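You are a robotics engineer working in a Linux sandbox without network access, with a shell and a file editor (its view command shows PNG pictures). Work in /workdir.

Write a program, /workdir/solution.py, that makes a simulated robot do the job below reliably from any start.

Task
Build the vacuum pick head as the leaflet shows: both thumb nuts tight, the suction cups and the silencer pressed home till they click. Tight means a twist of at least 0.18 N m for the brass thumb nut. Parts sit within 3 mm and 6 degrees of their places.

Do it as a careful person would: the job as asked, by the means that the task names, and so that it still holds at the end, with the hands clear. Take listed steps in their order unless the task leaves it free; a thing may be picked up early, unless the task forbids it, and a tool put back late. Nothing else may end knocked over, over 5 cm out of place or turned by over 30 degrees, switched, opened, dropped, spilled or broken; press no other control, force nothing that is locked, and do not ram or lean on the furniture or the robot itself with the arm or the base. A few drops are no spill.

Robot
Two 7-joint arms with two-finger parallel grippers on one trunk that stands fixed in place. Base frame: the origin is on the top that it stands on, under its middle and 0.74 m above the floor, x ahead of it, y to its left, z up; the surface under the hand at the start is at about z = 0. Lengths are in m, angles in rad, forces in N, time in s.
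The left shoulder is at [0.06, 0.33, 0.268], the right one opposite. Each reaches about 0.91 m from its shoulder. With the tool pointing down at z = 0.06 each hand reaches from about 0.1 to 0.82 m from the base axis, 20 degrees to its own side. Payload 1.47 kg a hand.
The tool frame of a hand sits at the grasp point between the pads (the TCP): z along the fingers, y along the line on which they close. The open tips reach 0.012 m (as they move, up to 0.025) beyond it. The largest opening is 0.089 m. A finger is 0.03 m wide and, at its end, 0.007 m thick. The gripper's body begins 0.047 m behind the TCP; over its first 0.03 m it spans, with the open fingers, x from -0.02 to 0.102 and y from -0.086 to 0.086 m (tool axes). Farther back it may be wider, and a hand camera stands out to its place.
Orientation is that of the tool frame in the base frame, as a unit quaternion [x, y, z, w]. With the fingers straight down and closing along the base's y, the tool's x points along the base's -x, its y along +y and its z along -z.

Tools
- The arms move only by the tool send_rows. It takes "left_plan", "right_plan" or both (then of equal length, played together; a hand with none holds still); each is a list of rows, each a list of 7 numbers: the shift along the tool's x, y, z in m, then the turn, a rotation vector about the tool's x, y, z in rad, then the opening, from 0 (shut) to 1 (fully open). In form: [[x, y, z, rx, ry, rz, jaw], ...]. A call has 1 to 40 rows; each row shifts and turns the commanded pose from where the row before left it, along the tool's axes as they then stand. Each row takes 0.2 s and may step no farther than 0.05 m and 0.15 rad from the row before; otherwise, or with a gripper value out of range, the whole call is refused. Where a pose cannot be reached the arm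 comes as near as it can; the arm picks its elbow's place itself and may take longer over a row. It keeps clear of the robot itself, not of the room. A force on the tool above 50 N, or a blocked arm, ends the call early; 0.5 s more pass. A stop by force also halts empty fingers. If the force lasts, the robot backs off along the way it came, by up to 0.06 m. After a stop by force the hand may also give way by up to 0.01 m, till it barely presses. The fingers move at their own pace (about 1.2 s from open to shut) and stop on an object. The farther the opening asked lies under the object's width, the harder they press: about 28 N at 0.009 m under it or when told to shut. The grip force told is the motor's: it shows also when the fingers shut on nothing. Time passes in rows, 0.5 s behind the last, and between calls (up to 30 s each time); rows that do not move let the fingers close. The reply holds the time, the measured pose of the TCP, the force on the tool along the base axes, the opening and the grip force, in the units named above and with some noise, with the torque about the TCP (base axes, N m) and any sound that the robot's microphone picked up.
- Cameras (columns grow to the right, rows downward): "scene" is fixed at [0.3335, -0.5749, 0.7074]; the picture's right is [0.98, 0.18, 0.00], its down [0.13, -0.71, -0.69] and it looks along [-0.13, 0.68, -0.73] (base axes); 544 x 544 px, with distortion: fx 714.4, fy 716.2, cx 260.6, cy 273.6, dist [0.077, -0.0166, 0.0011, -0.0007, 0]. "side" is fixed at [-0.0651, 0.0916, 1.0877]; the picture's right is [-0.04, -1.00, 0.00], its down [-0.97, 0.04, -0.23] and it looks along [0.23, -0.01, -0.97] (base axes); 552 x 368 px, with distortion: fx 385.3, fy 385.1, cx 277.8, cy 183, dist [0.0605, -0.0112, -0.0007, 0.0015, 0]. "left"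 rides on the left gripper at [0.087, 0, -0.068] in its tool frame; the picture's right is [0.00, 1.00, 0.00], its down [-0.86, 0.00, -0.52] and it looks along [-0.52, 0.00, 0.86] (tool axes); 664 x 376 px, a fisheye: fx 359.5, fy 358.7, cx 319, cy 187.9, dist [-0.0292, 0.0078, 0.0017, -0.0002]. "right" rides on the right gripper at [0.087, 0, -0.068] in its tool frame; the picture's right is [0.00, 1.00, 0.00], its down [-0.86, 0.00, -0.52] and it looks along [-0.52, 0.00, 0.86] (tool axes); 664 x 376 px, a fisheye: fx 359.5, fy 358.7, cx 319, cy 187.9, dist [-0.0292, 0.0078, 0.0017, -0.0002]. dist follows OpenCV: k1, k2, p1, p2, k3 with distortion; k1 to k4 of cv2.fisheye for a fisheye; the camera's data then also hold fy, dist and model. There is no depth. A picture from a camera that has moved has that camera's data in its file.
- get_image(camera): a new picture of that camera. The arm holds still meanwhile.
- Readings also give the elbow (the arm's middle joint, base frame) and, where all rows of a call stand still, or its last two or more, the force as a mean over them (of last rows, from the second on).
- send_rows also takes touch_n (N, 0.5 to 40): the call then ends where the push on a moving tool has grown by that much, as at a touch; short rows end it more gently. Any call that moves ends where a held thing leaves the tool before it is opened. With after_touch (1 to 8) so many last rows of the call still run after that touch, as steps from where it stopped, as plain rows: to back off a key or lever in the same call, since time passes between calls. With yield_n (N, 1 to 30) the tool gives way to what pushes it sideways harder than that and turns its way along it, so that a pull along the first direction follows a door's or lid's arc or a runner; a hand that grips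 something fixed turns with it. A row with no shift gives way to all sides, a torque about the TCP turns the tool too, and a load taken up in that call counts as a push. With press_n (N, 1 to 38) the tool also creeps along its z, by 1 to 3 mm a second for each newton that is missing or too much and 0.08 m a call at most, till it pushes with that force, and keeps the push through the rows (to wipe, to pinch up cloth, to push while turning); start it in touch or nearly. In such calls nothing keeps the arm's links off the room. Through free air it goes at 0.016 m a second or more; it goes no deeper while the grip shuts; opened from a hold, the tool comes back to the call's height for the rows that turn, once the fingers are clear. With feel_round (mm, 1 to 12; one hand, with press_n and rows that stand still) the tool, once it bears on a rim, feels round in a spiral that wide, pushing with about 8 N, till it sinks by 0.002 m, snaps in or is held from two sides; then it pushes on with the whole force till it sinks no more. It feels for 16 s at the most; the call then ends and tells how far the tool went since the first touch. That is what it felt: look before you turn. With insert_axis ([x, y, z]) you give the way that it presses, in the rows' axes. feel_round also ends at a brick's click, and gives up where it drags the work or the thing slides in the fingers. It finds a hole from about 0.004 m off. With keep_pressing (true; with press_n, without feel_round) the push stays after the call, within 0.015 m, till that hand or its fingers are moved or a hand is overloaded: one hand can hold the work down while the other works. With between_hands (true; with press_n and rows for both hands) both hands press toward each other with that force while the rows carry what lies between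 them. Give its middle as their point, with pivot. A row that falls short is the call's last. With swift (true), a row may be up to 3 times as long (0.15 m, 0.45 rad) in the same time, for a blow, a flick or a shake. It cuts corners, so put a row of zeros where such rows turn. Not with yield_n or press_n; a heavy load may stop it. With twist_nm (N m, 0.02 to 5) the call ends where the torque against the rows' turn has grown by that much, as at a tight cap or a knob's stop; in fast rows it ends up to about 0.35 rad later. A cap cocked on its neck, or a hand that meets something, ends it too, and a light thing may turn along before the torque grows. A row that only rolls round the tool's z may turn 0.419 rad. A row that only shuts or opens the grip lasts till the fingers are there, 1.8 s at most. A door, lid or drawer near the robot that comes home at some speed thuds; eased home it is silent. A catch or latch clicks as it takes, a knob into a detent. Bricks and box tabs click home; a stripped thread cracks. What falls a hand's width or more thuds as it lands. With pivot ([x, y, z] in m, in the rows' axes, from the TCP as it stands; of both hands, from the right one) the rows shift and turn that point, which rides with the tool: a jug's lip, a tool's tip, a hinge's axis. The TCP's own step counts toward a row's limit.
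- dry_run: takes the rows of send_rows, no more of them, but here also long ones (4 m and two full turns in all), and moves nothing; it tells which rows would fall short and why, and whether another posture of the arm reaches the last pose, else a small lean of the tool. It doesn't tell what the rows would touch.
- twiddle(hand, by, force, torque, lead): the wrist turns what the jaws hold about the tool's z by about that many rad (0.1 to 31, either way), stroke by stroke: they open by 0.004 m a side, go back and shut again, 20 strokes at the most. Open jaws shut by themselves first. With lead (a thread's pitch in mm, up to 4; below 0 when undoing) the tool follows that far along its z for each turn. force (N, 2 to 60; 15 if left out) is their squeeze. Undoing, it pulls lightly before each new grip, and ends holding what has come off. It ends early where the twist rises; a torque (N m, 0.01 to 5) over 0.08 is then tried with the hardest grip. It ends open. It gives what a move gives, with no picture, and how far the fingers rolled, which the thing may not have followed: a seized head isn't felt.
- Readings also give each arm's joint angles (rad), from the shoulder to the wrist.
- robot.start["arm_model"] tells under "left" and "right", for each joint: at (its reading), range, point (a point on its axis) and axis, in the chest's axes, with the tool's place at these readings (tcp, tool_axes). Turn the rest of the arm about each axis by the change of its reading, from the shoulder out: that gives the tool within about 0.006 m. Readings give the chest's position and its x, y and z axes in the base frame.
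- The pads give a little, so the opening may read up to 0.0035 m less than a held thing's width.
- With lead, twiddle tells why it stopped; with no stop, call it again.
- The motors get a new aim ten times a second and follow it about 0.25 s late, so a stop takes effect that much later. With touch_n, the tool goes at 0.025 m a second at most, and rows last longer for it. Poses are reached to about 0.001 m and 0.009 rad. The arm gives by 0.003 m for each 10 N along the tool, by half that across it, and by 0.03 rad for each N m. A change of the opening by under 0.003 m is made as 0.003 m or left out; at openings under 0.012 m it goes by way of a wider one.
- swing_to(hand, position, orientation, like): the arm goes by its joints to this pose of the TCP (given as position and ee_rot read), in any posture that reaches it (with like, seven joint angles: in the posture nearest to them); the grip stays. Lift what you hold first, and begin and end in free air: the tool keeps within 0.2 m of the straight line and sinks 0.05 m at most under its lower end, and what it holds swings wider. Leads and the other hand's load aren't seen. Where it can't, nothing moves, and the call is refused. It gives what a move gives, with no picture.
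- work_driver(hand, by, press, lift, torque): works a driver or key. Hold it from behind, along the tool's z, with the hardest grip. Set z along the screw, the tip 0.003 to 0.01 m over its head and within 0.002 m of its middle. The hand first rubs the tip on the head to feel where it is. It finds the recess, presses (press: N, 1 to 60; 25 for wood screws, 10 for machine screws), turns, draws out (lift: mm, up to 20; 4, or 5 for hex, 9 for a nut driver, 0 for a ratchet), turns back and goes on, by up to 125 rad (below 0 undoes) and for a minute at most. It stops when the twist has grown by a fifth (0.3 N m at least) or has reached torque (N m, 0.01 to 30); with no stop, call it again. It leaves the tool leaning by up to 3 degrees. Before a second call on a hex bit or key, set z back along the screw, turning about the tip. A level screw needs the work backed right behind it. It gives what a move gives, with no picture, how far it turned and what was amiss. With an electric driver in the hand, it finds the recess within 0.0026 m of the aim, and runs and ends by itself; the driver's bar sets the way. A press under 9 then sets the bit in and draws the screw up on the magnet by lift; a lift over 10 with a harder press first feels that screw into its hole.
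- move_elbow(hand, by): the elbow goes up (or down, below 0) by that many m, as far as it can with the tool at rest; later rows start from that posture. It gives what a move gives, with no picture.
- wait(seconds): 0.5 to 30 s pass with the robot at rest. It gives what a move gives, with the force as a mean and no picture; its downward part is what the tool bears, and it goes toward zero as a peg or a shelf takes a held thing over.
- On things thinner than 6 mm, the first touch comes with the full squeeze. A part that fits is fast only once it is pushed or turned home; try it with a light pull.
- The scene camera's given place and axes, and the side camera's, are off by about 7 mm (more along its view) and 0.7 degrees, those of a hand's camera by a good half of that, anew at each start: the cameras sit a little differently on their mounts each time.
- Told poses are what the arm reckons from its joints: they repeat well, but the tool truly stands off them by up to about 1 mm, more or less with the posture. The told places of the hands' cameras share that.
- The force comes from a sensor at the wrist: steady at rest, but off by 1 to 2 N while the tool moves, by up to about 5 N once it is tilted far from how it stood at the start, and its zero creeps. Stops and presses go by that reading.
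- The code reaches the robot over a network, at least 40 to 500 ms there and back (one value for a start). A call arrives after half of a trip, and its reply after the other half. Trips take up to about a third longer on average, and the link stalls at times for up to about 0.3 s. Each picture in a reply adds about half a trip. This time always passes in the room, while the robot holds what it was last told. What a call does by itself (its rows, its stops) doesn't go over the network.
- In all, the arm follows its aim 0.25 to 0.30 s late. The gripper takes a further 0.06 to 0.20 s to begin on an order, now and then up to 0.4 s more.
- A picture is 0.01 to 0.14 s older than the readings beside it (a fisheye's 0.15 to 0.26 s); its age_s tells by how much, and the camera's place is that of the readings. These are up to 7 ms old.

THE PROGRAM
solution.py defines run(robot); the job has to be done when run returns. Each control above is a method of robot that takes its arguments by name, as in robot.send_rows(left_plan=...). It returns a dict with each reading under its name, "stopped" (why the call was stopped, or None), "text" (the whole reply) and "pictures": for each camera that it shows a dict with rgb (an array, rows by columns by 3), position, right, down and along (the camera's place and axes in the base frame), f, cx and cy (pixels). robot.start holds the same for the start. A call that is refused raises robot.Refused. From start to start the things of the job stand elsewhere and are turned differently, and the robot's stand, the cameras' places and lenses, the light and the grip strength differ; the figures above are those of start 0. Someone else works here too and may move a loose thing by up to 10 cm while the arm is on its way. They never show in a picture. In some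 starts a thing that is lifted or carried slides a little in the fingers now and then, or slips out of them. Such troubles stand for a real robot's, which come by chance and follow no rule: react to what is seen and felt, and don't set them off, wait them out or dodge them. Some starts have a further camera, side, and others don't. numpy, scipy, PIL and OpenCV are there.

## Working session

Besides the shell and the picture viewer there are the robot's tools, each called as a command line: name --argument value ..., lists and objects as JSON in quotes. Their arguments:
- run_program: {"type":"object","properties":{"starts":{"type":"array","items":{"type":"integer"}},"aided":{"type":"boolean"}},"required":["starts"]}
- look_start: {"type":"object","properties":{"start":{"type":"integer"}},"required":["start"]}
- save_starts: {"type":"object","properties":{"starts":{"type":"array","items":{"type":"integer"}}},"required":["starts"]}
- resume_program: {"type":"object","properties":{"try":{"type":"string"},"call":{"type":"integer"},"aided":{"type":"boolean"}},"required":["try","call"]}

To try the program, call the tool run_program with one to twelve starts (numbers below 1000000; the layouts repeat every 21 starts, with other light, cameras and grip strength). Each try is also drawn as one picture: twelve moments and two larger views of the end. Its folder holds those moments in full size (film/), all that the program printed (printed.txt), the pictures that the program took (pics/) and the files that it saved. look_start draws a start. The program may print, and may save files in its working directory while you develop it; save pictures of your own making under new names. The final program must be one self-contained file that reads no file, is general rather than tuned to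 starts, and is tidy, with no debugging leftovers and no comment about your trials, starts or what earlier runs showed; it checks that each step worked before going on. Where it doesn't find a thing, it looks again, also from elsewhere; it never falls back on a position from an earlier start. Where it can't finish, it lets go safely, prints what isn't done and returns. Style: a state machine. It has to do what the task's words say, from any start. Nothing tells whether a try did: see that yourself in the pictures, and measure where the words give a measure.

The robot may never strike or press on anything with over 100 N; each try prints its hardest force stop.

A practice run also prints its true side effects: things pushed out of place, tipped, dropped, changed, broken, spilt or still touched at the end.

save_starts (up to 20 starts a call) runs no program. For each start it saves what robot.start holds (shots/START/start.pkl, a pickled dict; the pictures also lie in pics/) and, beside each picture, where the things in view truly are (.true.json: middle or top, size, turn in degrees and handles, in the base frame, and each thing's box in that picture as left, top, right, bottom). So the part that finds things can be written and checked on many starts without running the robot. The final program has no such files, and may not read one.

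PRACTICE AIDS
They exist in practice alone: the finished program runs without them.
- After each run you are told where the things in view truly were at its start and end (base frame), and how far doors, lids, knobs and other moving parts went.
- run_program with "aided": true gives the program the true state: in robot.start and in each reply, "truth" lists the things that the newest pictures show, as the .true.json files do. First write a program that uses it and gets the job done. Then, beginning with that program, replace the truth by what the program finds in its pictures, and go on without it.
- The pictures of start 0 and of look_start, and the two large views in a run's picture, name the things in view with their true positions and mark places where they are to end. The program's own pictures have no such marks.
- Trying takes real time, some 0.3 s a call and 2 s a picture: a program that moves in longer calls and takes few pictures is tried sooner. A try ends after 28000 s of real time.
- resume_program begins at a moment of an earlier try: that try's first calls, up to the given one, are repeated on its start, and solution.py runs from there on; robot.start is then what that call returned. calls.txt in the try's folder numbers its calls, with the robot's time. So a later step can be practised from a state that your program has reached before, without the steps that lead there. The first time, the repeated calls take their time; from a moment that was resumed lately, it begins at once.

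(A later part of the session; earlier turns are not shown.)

View /workdir/runs/051_start252/film.png

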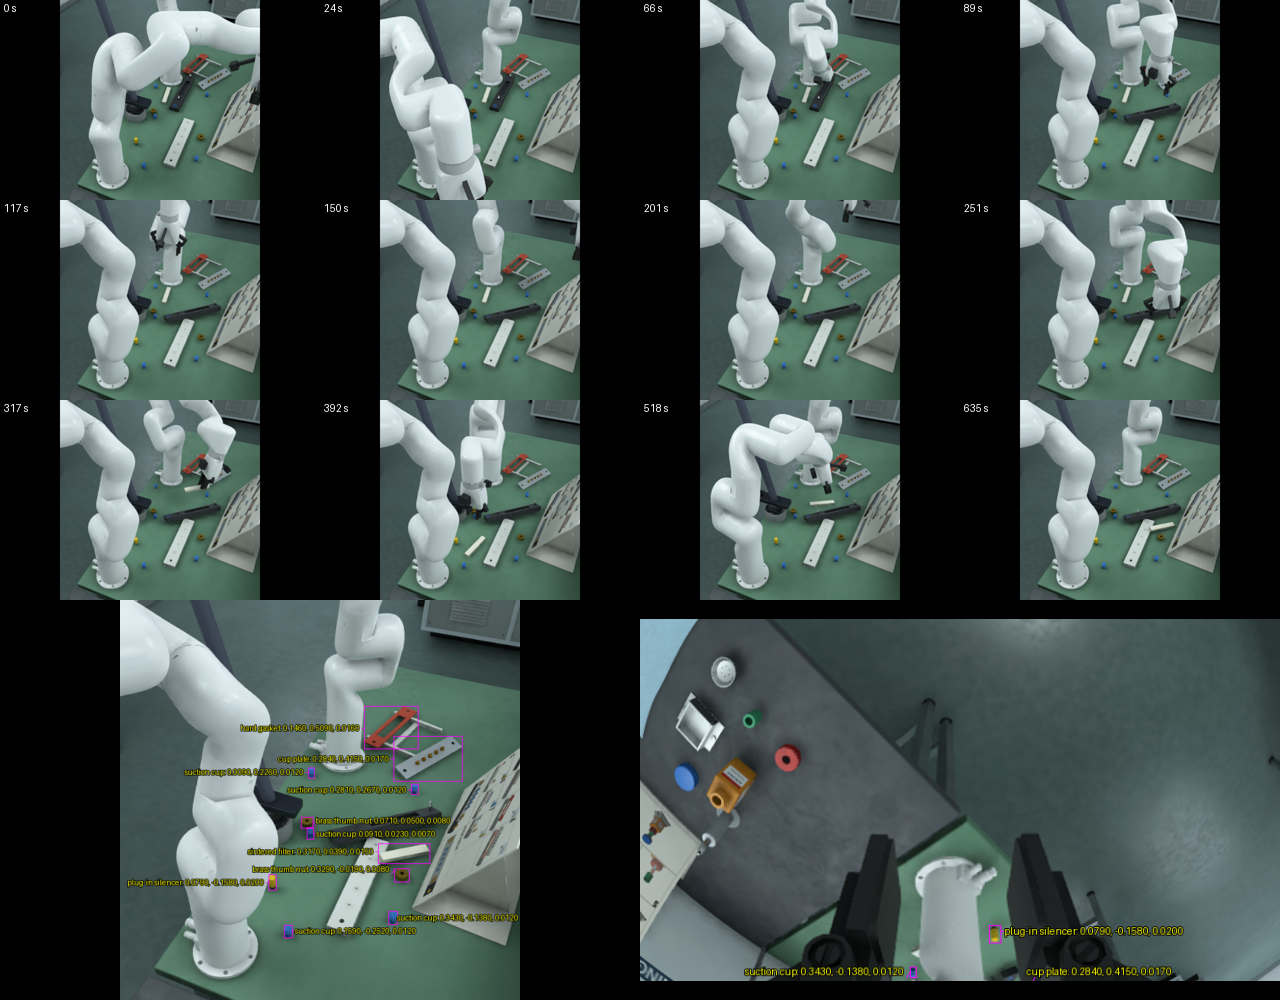

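```bash
cd /workdir; cd runs/051_start252; python - <<'EOF'
import glob,json,os,cv2,numpy as np
fs=[f for f in sorted(glob.glob('pics/*.png'),key=lambda f:int(os.path.basename(f).split('_')[0]))][12:]
print([os.path.basename(f)[:-4] for f in fs][:24])
ims=[]
for n in range(12):
    im=cv2.imread(fs[n]);cv2.putText(im,os.path.basename(fs[n])[:-4],(5,20),0,.7,(0,255,255),2);ims.append(im)
cv2.imwrite('/workdir/tmp/m.png',np.vstack([np.hstack(ims[i:i+3]) for i in range(0,12,3)]))
EOF
sed -n 38,90p calls.txt | awk '{printf "%s:%s:%s ", $1,$2,$4} END{print ""}'
```

```text
['051_left', '064_left', '069_left', '072_left', '076_left', '080_left', '083_left', '087_left', '090_left', '094_left', '097_left', '101_left', '104_left', '108_left', '113_left', '116_left', '120_left', '124_left', '129_left', '132_left', '136_left', '139_left', '144_left', '147_left']
38:47.8:get_image 39:66.0:swing_to 40:67.6:send_rows 41:68.6:wait 42:68.7:get_image 43:70.6:dry_run 44:72.0:send_rows 45:73.8:send_rows 46:75.7:send_rows 47:77.5:send_rows 48:79.1:swing_to 49:80.2:wait 50:82.0:send_rows 51:83.0:wait 52:83.1:get_image 53:87.1:swing_to 54:88.6:send_rows 55:89.6:wait 56:89.7:get_image 57:92.4:swing_to 58:93.4:wait 59:93.5:get_image 60:96.4:swing_to 61:97.4:wait 62:97.5:get_image 63:100.4:swing_to 64:101.5:wait 65:101.5:get_image 66:104.3:swing_to 67:105.4:wait 68:105.4:get_image 69:108.6:swing_to 70:109.6:wait 71:109.7:get_image 72:112.8:swing_to 73:113.9:wait 74:113.9:get_image 75:117.1:swing_to 76:118.1:wait 77:118.2:get_image 78:121.8:swing_to 79:122.9:wait 80:122.9:get_image 81:125.9:swing_to 82:127.0:wait 83:127.0:get_image 84:130.6:swing_to 85:131.6:wait 86:131.7:get_image 87:134.9:swing_to 88:135.9:wait 89:136.0:get_image 90:138.3:swing_to 
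```

View /workdir/tmp/m.png

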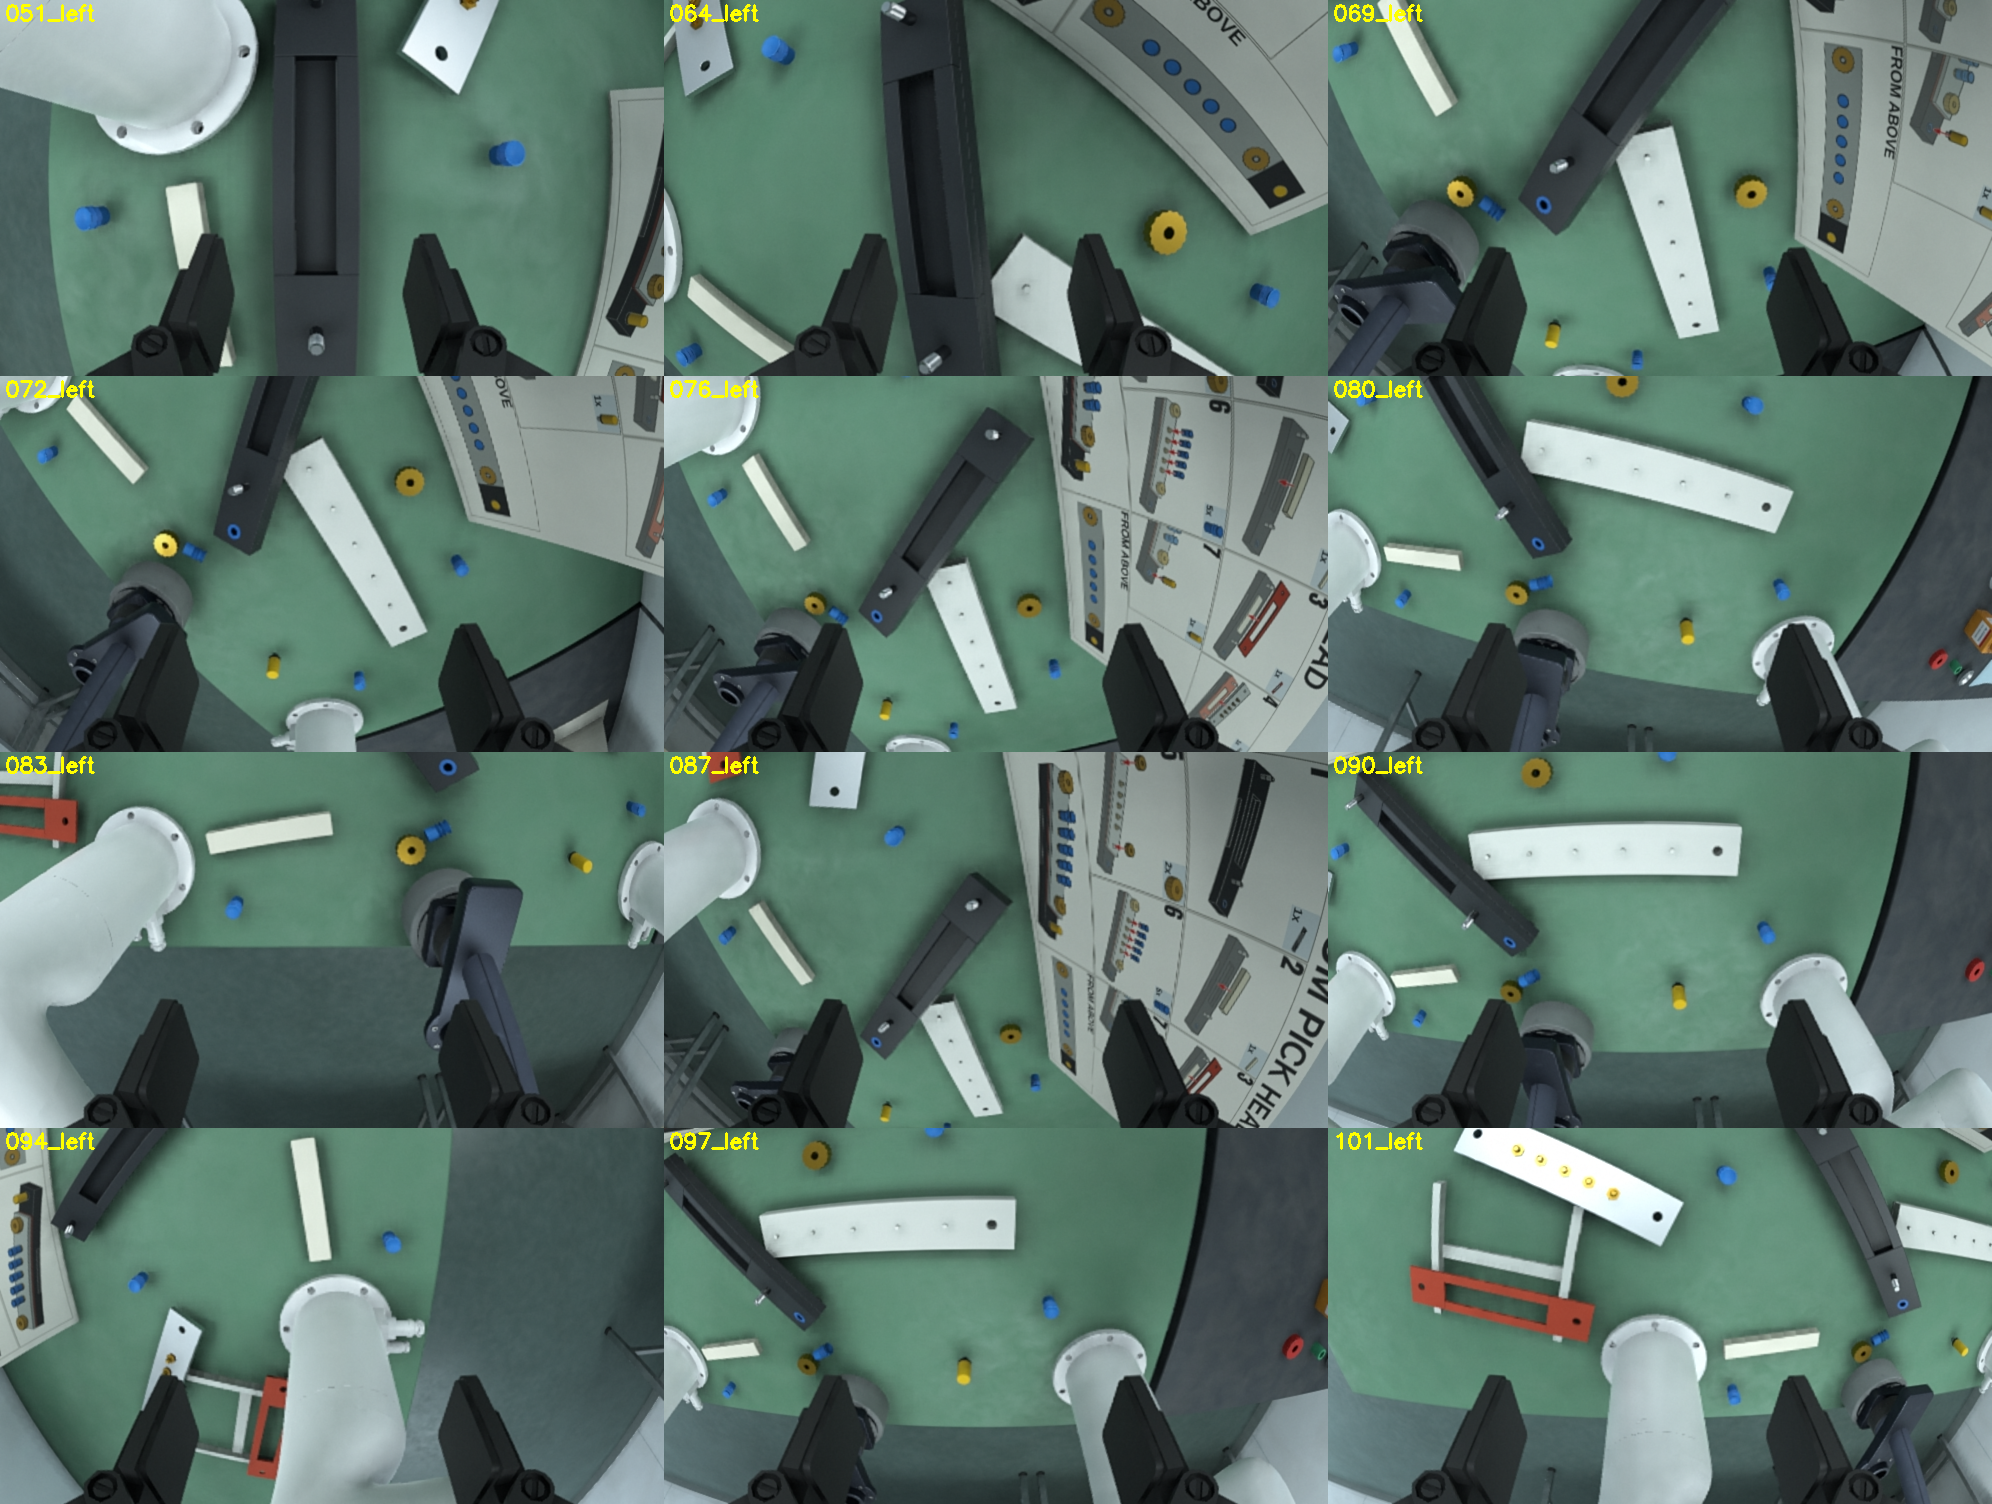

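```bash
cd /workdir && cmp solution.py tmp/solution_final_1945.py && echo same && wc -l solution.py && python -m py_compile solution.py && echo compiles && grep -n "open(\|pickle\|np.load\|imread\|imwrite\|truth" solution.py | head -20
```

```text
same
2441 solution.py
compiles
```

```bash
cd /workdir && ls && ls -d runs/* tries/* 2>/dev/null | tail -30; grep -n "^\s*#" solution.py | head -80
```

```text
__pycache__
build.sh
dev
dev_bak_0400
dev_bak_0500
dev_bak_0620
dev_bak_1300
dev_bak_1500
dev_bak_1540
dev_bak_1725
dev_bak_1735
dev_bak_1940
pics
runs
shots
solution.py
start0
tmp
runs/045_start229
runs/046_start230
runs/046_start231
runs/046_start232
runs/046_start233
runs/046_start234
runs/046_start235
runs/046_start236
runs/046_start237
runs/046_start238
runs/046_start239
runs/046_start240
runs/046_start241
runs/047_start233
runs/047_start234
runs/048_start234
runs/049_start234
runs/050_start234
runs/051_start242
runs/051_start243
runs/051_start244
runs/051_start245
runs/051_start246
runs/051_start247
runs/051_start248
runs/051_start250
runs/051_start251
runs/051_start252
runs/051_start253
runs/051_start255
31:# ---------------------------------------------------------------- geometry
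104:# -------------------------------------------------------------------- arms
105:# The left arm mirrors the right one. Links are given for the folded right arm.
201:# -------------------------------------------------------------------- hand
234:# ------------------------------------------------------------------ things
235:# A thing's frame lies in the middle of its underside, with x along its length.
544:# ------------------------------------------------------------------- sight
782:# ------------------------------------------------------- finding flat things
871:# ------------------------------------------------------- finding round parts
1006:# ------------------------------------------------------------ what is known
1183:# ------------------------------------------------------------ planning ways
1283:# --------------------------------------------------------- planning errands
1790:# ------------------------------------------------------------ driving an arm
1952:# ----------------------------------------------------------------- the job
2011:    # What the states share.
2105:    # The states. Each returns the next one.
```

```bash
cd /workdir && ls runs/051_start252 && cat runs/051_start252/printed.txt | head -60; for d in runs/051_*; do echo "== $d"; cat $d/printed.txt | cut -c1-170 | head -14; done
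```

```text
calls.txt
film
film.png
pics
printed.txt
solution.py
CARRY: the manifold is not in the fingers
CARRY: the manifold does not show clearly
CARRY: the manifold does not show clearly
CARRY: the manifold does not show clearly
CARRY: the manifold does not show clearly
CARRY: the manifold does not show clearly
CARRY: the manifold does not show clearly
CARRY: the manifold does not show clearly
CARRY: the manifold does not show clearly
CARRY: the manifold does not show clearly
CARRY: the manifold does not show clearly
CARRY: the manifold does not show clearly
CARRY: the manifold does not show clearly
CARRY: the manifold does not show clearly
CARRY: the manifold does not show clearly
CARRY: the manifold does not show clearly
CARRY: the manifold does not show clearly
CARRY: the manifold does not show clearly
CARRY: the manifold does not show clearly
CARRY: the manifold does not show clearly
CARRY: the manifold does not show clearly
CARRY: the manifold does not show clearly
CARRY: the manifold does not show clearly
Not done: filter in its pocket, gasket over the studs, cup plate over the studs, thumb nut 1 tight, thumb nut 2 tight, suction cup 1 clicked home, suction cup 2 clicked home, suction cup 3 clicked home, suction cup 4 clicked home, suction cup 5 clicked home, silencer clicked home
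== runs/051_start242
Done: filter in its pocket (seen)
Done: gasket over the studs (seen)
Done: cup plate over the studs (seen)
Done: thumb nut 1 tight (0.38 N m)
Done: thumb nut 2 tight (0.32 N m)
Done: suction cup 1 clicked home (heard)
Done: suction cup 2 clicked home (heard)
Done: suction cup 3 clicked home (heard)
CHOOSE: the suction cup does not show clearly
CHOOSE: the suction cup does not show clearly
Done: suction cup 4 clicked home (heard)
GRASP: the fingers shut on 0.0000 m instead of the suction cup
GRASP: the arm cannot go all the way down
GRASP: the arm cannot go all the way down
== runs/051_start243
Done: filter in its pocket (seen)
Done: gasket over the studs (seen)
Done: cup plate over the studs (seen)
Done: thumb nut 1 tight (0.34 N m)
Done: thumb nut 2 tight (0.31 N m)
Done: suction cup 1 clicked home (heard)
Done: suction cup 2 clicked home (heard)
Done: suction cup 3 clicked home (heard)
Done: suction cup 4 clicked home (heard)
Done: suction cup 5 clicked home (heard)
Done: silencer clicked home (heard)
The pick head is built.
== runs/051_start244
Done: filter in its pocket (seen)
Done: gasket over the studs (seen)
Done: cup plate over the studs (seen)
Done: thumb nut 1 tight (0.31 N m)
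Done: thumb nut 2 tight (0.31 N m)
Done: suction cup 1 clicked home (heard)
Done: suction cup 2 clicked home (heard)
Done: suction cup 3 clicked home (heard)
Done: suction cup 4 clicked home (heard)
Done: suction cup 5 clicked home (heard)
Done: silencer clicked home (heard)
The pick head is built.
== runs/051_start245
Done: filter in its pocket (seen)
Done: gasket over the studs (seen)
Done: cup plate over the studs (seen)
Done: thumb nut 1 tight (0.36 N m)
Done: thumb nut 2 tight (0.31 N m)
Done: suction cup 1 clicked home (heard)
Done: suction cup 2 clicked home (heard)
Done: suction cup 3 clicked home (heard)
Done: suction cup 4 clicked home (heard)
Done: suction cup 5 clicked home (heard)
Done: silencer clicked home (heard)
The pick head is built.
== runs/051_start246
CARRY: the filter does not show in the fingers as it should
CARRY: the filter does not show in the fingers as it should
Done: filter in its pocket (seen)
Done: gasket over the studs (seen)
GRASP: the fingers met something above the cup plate
Done: cup plate over the studs (seen)
Done: thumb nut 1 tight (0.35 N m)
Done: thumb nut 2 tight (0.34 N m)
Done: suction cup 1 clicked home (heard)
Done: suction cup 2 clicked home (heard)
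Done: suction cup 3 clicked home (heard)
Done: suction cup 4 clicked home (heard)
Done: suction cup 5 clicked home (heard)
Done: silencer clicked home (heard)
== runs/051_start247
GRASP: the fingers met something above the manifold
GRASP: the fingers shut on 0.0000 m instead of the filter
Done: filter in its pocket (seen)
LAY_IN: the gasket does not find its way in
Done: gasket over the studs (seen)
Done: cup plate over the studs (seen)
Done: thumb nut 1 tight (0.31 N m)
Done: thumb nut 2 tight (0.39 N m)
Done: suction cup 1 clicked home (heard)
Done: suction cup 2 clicked home (heard)
Done: suction cup 3 clicked home (heard)
Done: suction cup 4 clicked home (heard)
Done: suction cup 5 clicked home (heard)
Done: silencer clicked home (heard)
== runs/051_start248
Done: filter in its pocket (seen)
Done: gasket over the studs (seen)
Done: cup plate over the studs (seen)
Done: thumb nut 1 tight (0.33 N m)
Done: thumb nut 2 tight (0.32 N m)
Done: suction cup 1 clicked home (heard)
Done: suction cup 2 clicked home (heard)
Done: suction cup 3 clicked home (heard)
Done: suction cup 4 clicked home (heard)
Done: suction cup 5 clicked home (heard)
Done: silencer clicked home (heard)
The pick head is built.
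== runs/051_start250
Done: filter in its pocket (seen)
CARRY: the gasket does not show in the fingers as it should
CARRY: the gasket does not show in the fingers as it should
Done: gasket over the studs (seen)
Done: cup plate over the studs (seen)
Done: thumb nut 1 tight (0.36 N m)
Done: thumb nut 2 tight (0.37 N m)
Done: suction cup 1 clicked home (heard)
Done: suction cup 2 clicked home (heard)
Done: suction cup 3 clicked home (heard)
Done: suction cup 4 clicked home (heard)
Done: suction cup 5 clicked home (heard)
Done: silencer clicked home (heard)
The pick head is built.
== runs/051_start251
Done: filter in its pocket (seen)
Done: gasket over the studs (seen)
Done: cup plate over the studs (seen)
Done: thumb nut 1 tight (0.25 N m)
Done: thumb nut 2 tight (0.32 N m)
Done: suction cup 1 clicked home (heard)
Done: suction cup 2 clicked home (heard)
Done: suction cup 3 clicked home (heard)
GRASP: the fingers shut on 0.0000 m instead of the suction cup
Done: suction cup 4 clicked home (heard)
Done: suction cup 5 clicked home (heard)
Done: silencer clicked home (heard)
The pick head is built.
== runs/051_start252
CARRY: the manifold is not in the fingers
CARRY: the manifold does not show clearly
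CARRY: the manifold does not show clearly
CARRY: the manifold does not show clearly
CARRY: the manifold does not show clearly
CARRY: the manifold does not show clearly
CARRY: the manifold does not show clearly
CARRY: the manifold does not show clearly
CARRY: the manifold does not show clearly
CARRY: the manifold does not show clearly
CARRY: the manifold does not show clearly
CARRY: the manifold does not show clearly
CARRY: the manifold does not show clearly
CARRY: the manifold does not show clearly
== runs/051_start253
Done: filter in its pocket (seen)
Done: gasket over the studs (seen)
CARRY: the cup plate does not show in the fingers as it should
CARRY: the cup plate does not show in the fingers as it should
Done: cup plate over the studs (seen)
Done: thumb nut 1 tight (0.33 N m)
Done: thumb nut 2 tight (0.42 N m)
Done: suction cup 1 clicked home (heard)
Done: suction cup 2 clicked home (heard)
Done: suction cup 3 clicked home (heard)
Done: suction cup 4 clicked home (heard)
Done: suction cup 5 clicked home (heard)
Done: silencer clicked home (heard)
The pick head is built.
== runs/051_start255
Done: filter in its pocket (seen)
Done: gasket over the studs (seen)
Done: cup plate over the studs (seen)
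Done: thumb nut 1 tight (0.32 N m)
Done: thumb nut 2 tight (0.31 N m)
Done: suction cup 1 clicked home (heard)
Done: suction cup 2 clicked home (heard)
Done: suction cup 3 clicked home (heard)
Done: suction cup 4 clicked home (heard)
Done: suction cup 5 clicked home (heard)
Done: silencer clicked home (heard)
The pick head is built.
```

```bash
cd /workdir && sed -n 234,545p solution.py
```

```text
# ------------------------------------------------------------------ things
# A thing's frame lies in the middle of its underside, with x along its length.

STUDS, MIDDLE, PORT = (-0.1215, 0.0725), -0.0245, 0.1215
BARBS = (-0.05, -0.025, 0.0, 0.025, 0.05)


def block(x, y, half_x, half_y, low, high, corner=0.0):
    """A box with round corners: its pose, and its half sizes with the corners' radius."""
    return pose((x, y, (low + high) / 2)), (half_x, half_y, (high - low) / 2, corner)


def pillar(x, radius, low, high):
    return block(x, 0, radius, radius, low, high, radius)


def circle(x, radius, z, count=24):
    turns = (np.arange(count) + 0.5) * 2 * np.pi / count
    return np.c_[x + radius * np.sin(turns), radius * np.cos(turns), np.full(count, z)]


def lathe(x, profile):
    """Points on a turned shape, from pairs of height and radius."""
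    return np.vstack([circle(x, radius, z) for z, radius in profile])


@dataclass
class Rim:
    """Edges across which a colour's channel falls; where a side shows, they lie lower by sink."""
    colour: str
    points: np.ndarray
    along: np.ndarray
    outward: np.ndarray
    sink: float = 0.0
    side: float = 0.0  # 1 if it shows only from above, -1 if only from below


def border(colour, frame, half_x, half_y, hole=False, sink=0.0):
    """The rim of a rectangle that lies in a frame's xy plane."""
    rows = []
    for axis, length, offset in ((0, half_x, half_y), (1, half_y, half_x)):
        along, outward = np.eye(3)[axis], np.eye(3)[1 - axis]
        steps = np.linspace(-1, 1, int(np.clip(length / 0.004, 5, 26))) * (length - 0.002)
        rows += [(step * along + side * offset * outward, along, side * outward)
                 for side in (1, -1) for step in steps]
    points, along, outward = np.swapaxes(rows, 0, 1) @ frame[:3, :3].T
    return Rim(colour, points + frame[:3, 3], along, -outward if hole else outward, sink)


def bore(colour, x, radius, z, side=1):
    outward = circle(0, 1.0, 0.0, 12)
    return Rim(colour, outward * radius + [x, 0, z], np.cross(UP, outward), -outward, side=side)


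def patches(colour, *boxes):
    """Rectangles (x, y, half sizes) of one colour with bare table round them, as seen from above."""
    return [(paint, x, y, half_x + grow, half_y + grow)
            for paint, grow in (("table", 0.013), (None, 0.004), (colour, -0.001))
            for x, y, half_x, half_y in boxes]


@dataclass(eq=False)
class Kind:
    name: str
    colour: str
    solids: list
    rims: list = ()     # edges to match in pictures
    knobs: list = ()    # colours and point clouds whose outlines are matched
    face: list = ()     # coloured rectangles to search for; round parts have none
    waist: float = 0.0  # height on which the pads are centred
    levels: list = ()   # heights to which the finger tips may come down, the best first

    def __post_init__(self):
        self.round = not self.face
        for frame, size in self.solids[:1]:
            self.half_length, self.width, self.top = size[0], 2 * size[1], frame[2, 3] + size[2]


def lifted(z, x=0.0):
    return pose((x, 0, z))


MANIFOLD = Kind(
    "manifold", "dark",
    [block(0, 0, .137, .024, 0, .024)] + [pillar(x, .004, .024, .048) for x in STUDS],
    rims=[border("dark", lifted(.024), .1372, .024, sink=.024), bore("blue", PORT, .0035, .024)],
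    knobs=[("blue", circle(PORT, .0075, .024))],
    face=patches("dark", (0, 0, .137, .024)) + [("blue", PORT, 0, .005, .005)], waist=.016, levels=[.006])
BARE_POCKET = Kind("pocket", "dark", [], rims=[border("pale", lifted(.024, MIDDLE), .062, .012, hole=True)])
BARE_STUDS = Kind("studs", "pale", [],
                  knobs=[("pale", lathe(x, [(.036, .0038), (.047, .0038), (.048, .003)])) for x in STUDS])
FILTER = Kind(
    "filter", "pale", [block(0, 0, .061, .011, 0, .013)],
    rims=[border("pale", lifted(.0125), .0607, .0107)],
    face=patches("pale", (0, 0, .061, .011)), waist=.011, levels=[.004])
GASKET = Kind(
    "gasket", "red", [block(0, 0, .113, .024, 0, .004)],
    rims=[border("pale", lifted(.004), .113, .024), border("pale", lifted(.004), .064, .0131, hole=True),
          bore("pale", -.097, .0045, .004), bore("pale", .097, .0045, .004)],
    face=patches("red", (0, 0, .113, .024)) + [(None, 0, 0, .066, .015)], waist=.002, levels=[-.007, -.001])
PLATE = Kind(
    "cup plate", "pale", [block(0, 0, .113, .024, 0, .008)] + [pillar(x, .005, .008, .02) for x in BARBS],
    rims=[border("pale", lifted(.008), .113, .024),
          bore("pale", -.097, .0045, .008), bore("pale", .097, .0045, .008)],
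    knobs=[("gold", np.vstack([circle(0, .006, z, 6)[:, [1, 0, 2]] + [x, 0, 0] for z in (.008, .012)]
                              + [circle(x, .0023, .02, 12)])) for x in BARBS],
    face=patches("pale", (0, 0, .113, .024)) + [("gold", x, 0, .004, .004) for x in BARBS],
    waist=.005, levels=[-.003, .001])
PLATE_BACK = Kind(
    "plate's back", "pale", [],
    rims=[border("pale", lifted(0), .113, .024)] + [bore("pale", x, .0045, 0, side=-1) for x in (-.097, .097)])
FILTER_EDGE = Kind(
    "filter's edge", "pale", [], rims=[border("pale", pose((0, .011, .0065), (rad(90), 0, 0)), .0607, .0062)])
FALLEN = {PLATE: PLATE_BACK, FILTER: FILTER_EDGE}  # what shows of a part that has fallen over
NUT = Kind(
    "thumb nut", "gold", [pillar(0, .014, 0, .016)],
    rims=[bore("pale", 0, .004, .016), bore("pale", 0, .004, 0, side=-1)],
    knobs=[("gold", lathe(0, [(.005, .0138), (.016, .0138)]))], waist=.012, levels=[.003, .008])
CUP = Kind(
    "suction cup", "blue", [pillar(0, .0075, 0, .025)],
    knobs=[("blue", lathe(0, [(0, .0067), (.0137, .0075), (.025, .0075)]))],
    waist=.019, levels=[.006, .012, .017])
SILENCER = Kind(
    "silencer", "gold", [pillar(0, .0076, .008, .039), pillar(0, .004, 0, .008)],
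    knobs=[("gold", lathe(0, [(.0125, .0074), (.038, .0074), (.039, .0064)]))],
    waist=.03, levels=[.017, .026])
BOARD = Kind(
    "peg board", "pale", [block(0, 0, .135, .025, 0, .016), block(0, 0, .11, .002, .016, .021)],
    rims=[border("pale", lifted(.016), .135, .025)], face=patches("pale", (0, 0, .135, .025)))
REST = Kind(
    "plate rest", "pale",
    [block(x, 0, .005, .08, 0, .014) for x in (-.078, .078)] + [block(0, 0, .073, .007, 0, .006)],
    rims=[border("pale", lifted(.014, x), .005, .08) for x in (-.078, .078)]
    + [border("pale", lifted(.006), .073, .007)],
    face=patches("pale", (-.078, 0, .005, .08), (.078, 0, .005, .08), (0, 0, .073, .007)))
SHEET = pose((0, -.018, .133), (rad(59.5), 0, 0))
EASEL = Kind(
    "leaflet", "pale", [block(0, 0, .21, .0965, 0, .004), (SHEET @ lifted(-.05), (.21, .154, .05, 0))],
    rims=[border("pale", SHEET, .21, .153)],
    face=[("table", 0, -.1, .235, .025), (None, 0, 0, .214, .1),
          ("grey", 0, 0, .21, .095), ("pale", 0, -.07, .21, .025)])
UNSEEN = Kind("whatever may stand on the table", "pale", [block(0, 0, 1.2, 1.2, 0, .27)])
WALL = Kind("wall", "pale", [block(0, 0, .01, 1.5, 0, .38)])
FOOT = Kind("arm's flange", "pale", [pillar(0, .064, -.01, .037)])
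COLUMN = Kind("arm's base", "pale", [pillar(0, .077, .037, .095), pillar(0, .066, .095, .17)])
POST = Kind("post", "dark", [pillar(0, .05, 0, .05), block(-.003, 0, .077, .03, .082, .109, .008)])
FLAT_KINDS = (EASEL, GASKET, MANIFOLD, PLATE, BOARD, REST, FILTER)
PARTS = (MANIFOLD, FILTER, GASKET, PLATE, NUT, CUP, SILENCER)


@dataclass(eq=False)
class Seat:
    """A part's place along the manifold, and the heights of its underside on the way there."""
    name: str
    kind: Kind
    x: float
    entry: float  # where it meets the manifold if it is off centre
    sunk: float   # how deep the hand brings it before it is let go, pressed or turned
    home: float

    @property
    def place(self):
        return lifted(self.home, self.x)

    @property
    def span(self):
        """How far from its middle a flat part bears if it hangs at one end."""
        return 0.86 * self.kind.half_length

    def is_home(self, place):
        """Whether a flat part that has this place on the manifold lies all the way down, at both ends."""
        return abs(place[2, 3] - self.home) + abs(place[2, 0]) * self.span < 0.0048


SEATS = ([Seat("filter in its pocket", FILTER, MIDDLE, .024, .0205, .0145),
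          Seat("gasket over the studs", GASKET, MIDDLE, .048, .032, .024),
          Seat("cup plate over the studs", PLATE, MIDDLE, .048, .032, .028)]
         + [Seat(f"thumb nut {n + 1} tight", NUT, x, .048, .0434, .036) for n, x in enumerate(STUDS)]
         + [Seat(f"suction cup {n + 1} clicked home", CUP, MIDDLE + x, .048, .0402, .0402)
            for n, x in enumerate(BARBS)]
         + [Seat("silencer clicked home", SILENCER, PORT, .024, .017, .016)])


@dataclass(eq=False)
class Thing:
    kind: Kind
    frame: np.ndarray
    seen_from: float = 1.0                       # distance of the best look at it
    fresh: bool = False                          # whether the newest picture placed it
    fitted: dict = field(default_factory=dict)   # seats that are taken, with each part's place

    def members(self):
        """Its own kind and those of the parts on it, each with its place in the thing's frame."""
        return [(self.kind, np.eye(4))] + [(seat.kind, place) for seat, place in self.fitted.items()]

    def features(self):
        """The members whose edges show in pictures."""
        if fallen(self):
            return [(FALLEN[self.kind], np.eye(4))]
        kinds = {seat.kind for seat in self.fitted}
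        bare = [kind for kind, cover in ((BARE_POCKET, FILTER), (BARE_STUDS, GASKET))
                if self.kind is MANIFOLD and cover not in kinds]
        own, *parts = self.members()
        return ([own] + [(kind, np.eye(4)) for kind in bare]
                + [(kind, place) for kind, place in parts if PLATE not in kinds or kind not in (FILTER, GASKET)])

    def placed(self):
        return [(kind, self.frame @ place) for kind, place in self.members()]

    @property
    def middle(self):
        return carry(self.frame, (0, 0, self.kind.top / 2))

    def beads(self):
        """Spheres along its solids' edges, in its own frame."""
        out = []
        for kind, place in self.members():
            for frame, (half_x, half_y, half_z, corner) in kind.solids:
                radius = min(half_y, half_z)
                counts = np.ceil((np.array([half_x, half_y, half_z]) - radius) / max(radius, 0.006)) + 1
                spans = [np.linspace(radius - half, half - radius, int(min(count, 12)))
                         for half, count in zip((half_x, half_y, half_z), counts)]
                points = np.array(list(itertools.product(*spans)))
                points = points[np.hypot(*points[:, :2].T) <= (corner or 1)]
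                out.append(np.c_[carry(place @ frame, points), np.full(len(points), radius)])
        return np.vstack(out)


def resting(kind, quarters):
    """A part's frame over the point below its middle, tipped by so many quarter turns."""
    tipped = about(1, quarters * np.pi / 2)
    return lifted(np.abs(tipped[2, :3]) @ (kind.width, 0, kind.top) / 2) @ tipped @ lifted(-kind.top / 2)


def attitude(thing):
    """Whether it stands (0), lies (1) or stands on its head (2)."""
    return int(round(np.arccos(np.clip(thing.frame[2, 2], -1, 1)) / (np.pi / 2)))


def aslant(thing, by=rad(8)):
    """Whether a flat thing leans on something with one of its long edges."""
    return not thing.kind.round and abs(thing.frame[2, 1]) > np.sin(by)


def fallen(thing):
    """Whether it is the plate on its barbs or the filter on its long edge."""
    return thing.kind in FALLEN and thing.frame[2, 2] < 0.2


def rolled(kind, roll):
    """A flat part's frame over the point below its middle, rolled onto one of its long edges."""
    height = (kind.width * abs(np.sin(roll)) + kind.top * abs(np.cos(roll))) / 2
    return lifted(height) @ about(0, roll) @ lifted(-kind.top / 2)


def stance(thing):
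    """The frame below its middle over which the fingers come down."""
    if aslant(thing) or fallen(thing):
        return thing.frame @ inverse(rolled(thing.kind, np.arctan2(*thing.frame[2, 1:3])))
    return thing.frame @ inverse(resting(thing.kind, attitude(thing)))


class Solids:
    """The bodies of some things, for distances and lines of sight."""
    FACES = unit(np.array([[1, 0, 0], [0, 1, 0], [0, 0, 1], [1, 1, 0], [1, -1, 0]], float))

    def __init__(self, members):
        self.solids = [(inverse(frame @ place), np.array(size))
                       for kind, frame in members for place, size in kind.solids]

    @classmethod
    def of(cls, things):
        return cls([member for thing in things for member in thing.placed()])

    def __add__(self, other):
        both = Solids([])
        both.solids = self.solids + other.solids
        return both

    def distance(self, points, enough=0.08):
        """Distance of points from the nearest body, negative inside, and at most enough."""
        spread = points.reshape(-1, 3)
        out = np.full(len(spread), enough)
        for into, size in self.solids:
            centre = -into[:3, :3].T @ into[:3, 3]
            span = np.abs(into[:3, :3].T) @ size[:3] + enough
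            near = np.flatnonzero(np.abs(spread[:, 1] - centre[1]) < span[1])
            near = near[np.all(np.abs(spread[near] - centre) < span, axis=1)]
            x, y, z = (np.abs(carry(into, spread[near])) - size[:3] + size[3] * np.array([1, 1, 0])).T
            side = np.hypot(np.maximum(x, 0), np.maximum(y, 0)) + np.minimum(np.maximum(x, y), 0) - size[3]
            gap = np.hypot(np.maximum(side, 0), np.maximum(z, 0)) + np.minimum(np.maximum(side, z), 0)
            out[near] = np.minimum(out[near], gap)
        return out.reshape(points.shape[:-1])

    def depth(self, eye, rays):
        """How far rays from an eye run till they meet a body."""
        spread = rays.reshape(-1, 3)
        out = np.full(len(spread), np.inf)
        for into, size in self.solids:
            start = carry(into, eye)
            near = np.flatnonzero((spread @ (start @ into[:3, :3])) ** 2 > start @ start - size[:3] @ size[:3])
            if len(near):
                half = np.r_[size[:3], [(size[0] + size[1] - 2 * size[3]) / np.sqrt(2) + size[3]] * 2]
                start, slope = self.FACES @ start, spread[near] @ (self.FACES @ into[:3, :3]).T + 1e-9
                one, other = (-half - start) / slope, (half - start) / slope
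                enter, leave = np.minimum(one, other).max(-1), np.maximum(one, other).min(-1)
                out[near] = np.minimum(out[near], np.where((enter < leave) & (enter > 0), enter, np.inf))
        return out.reshape(rays.shape[:-1])


# ------------------------------------------------------------------- sight
```

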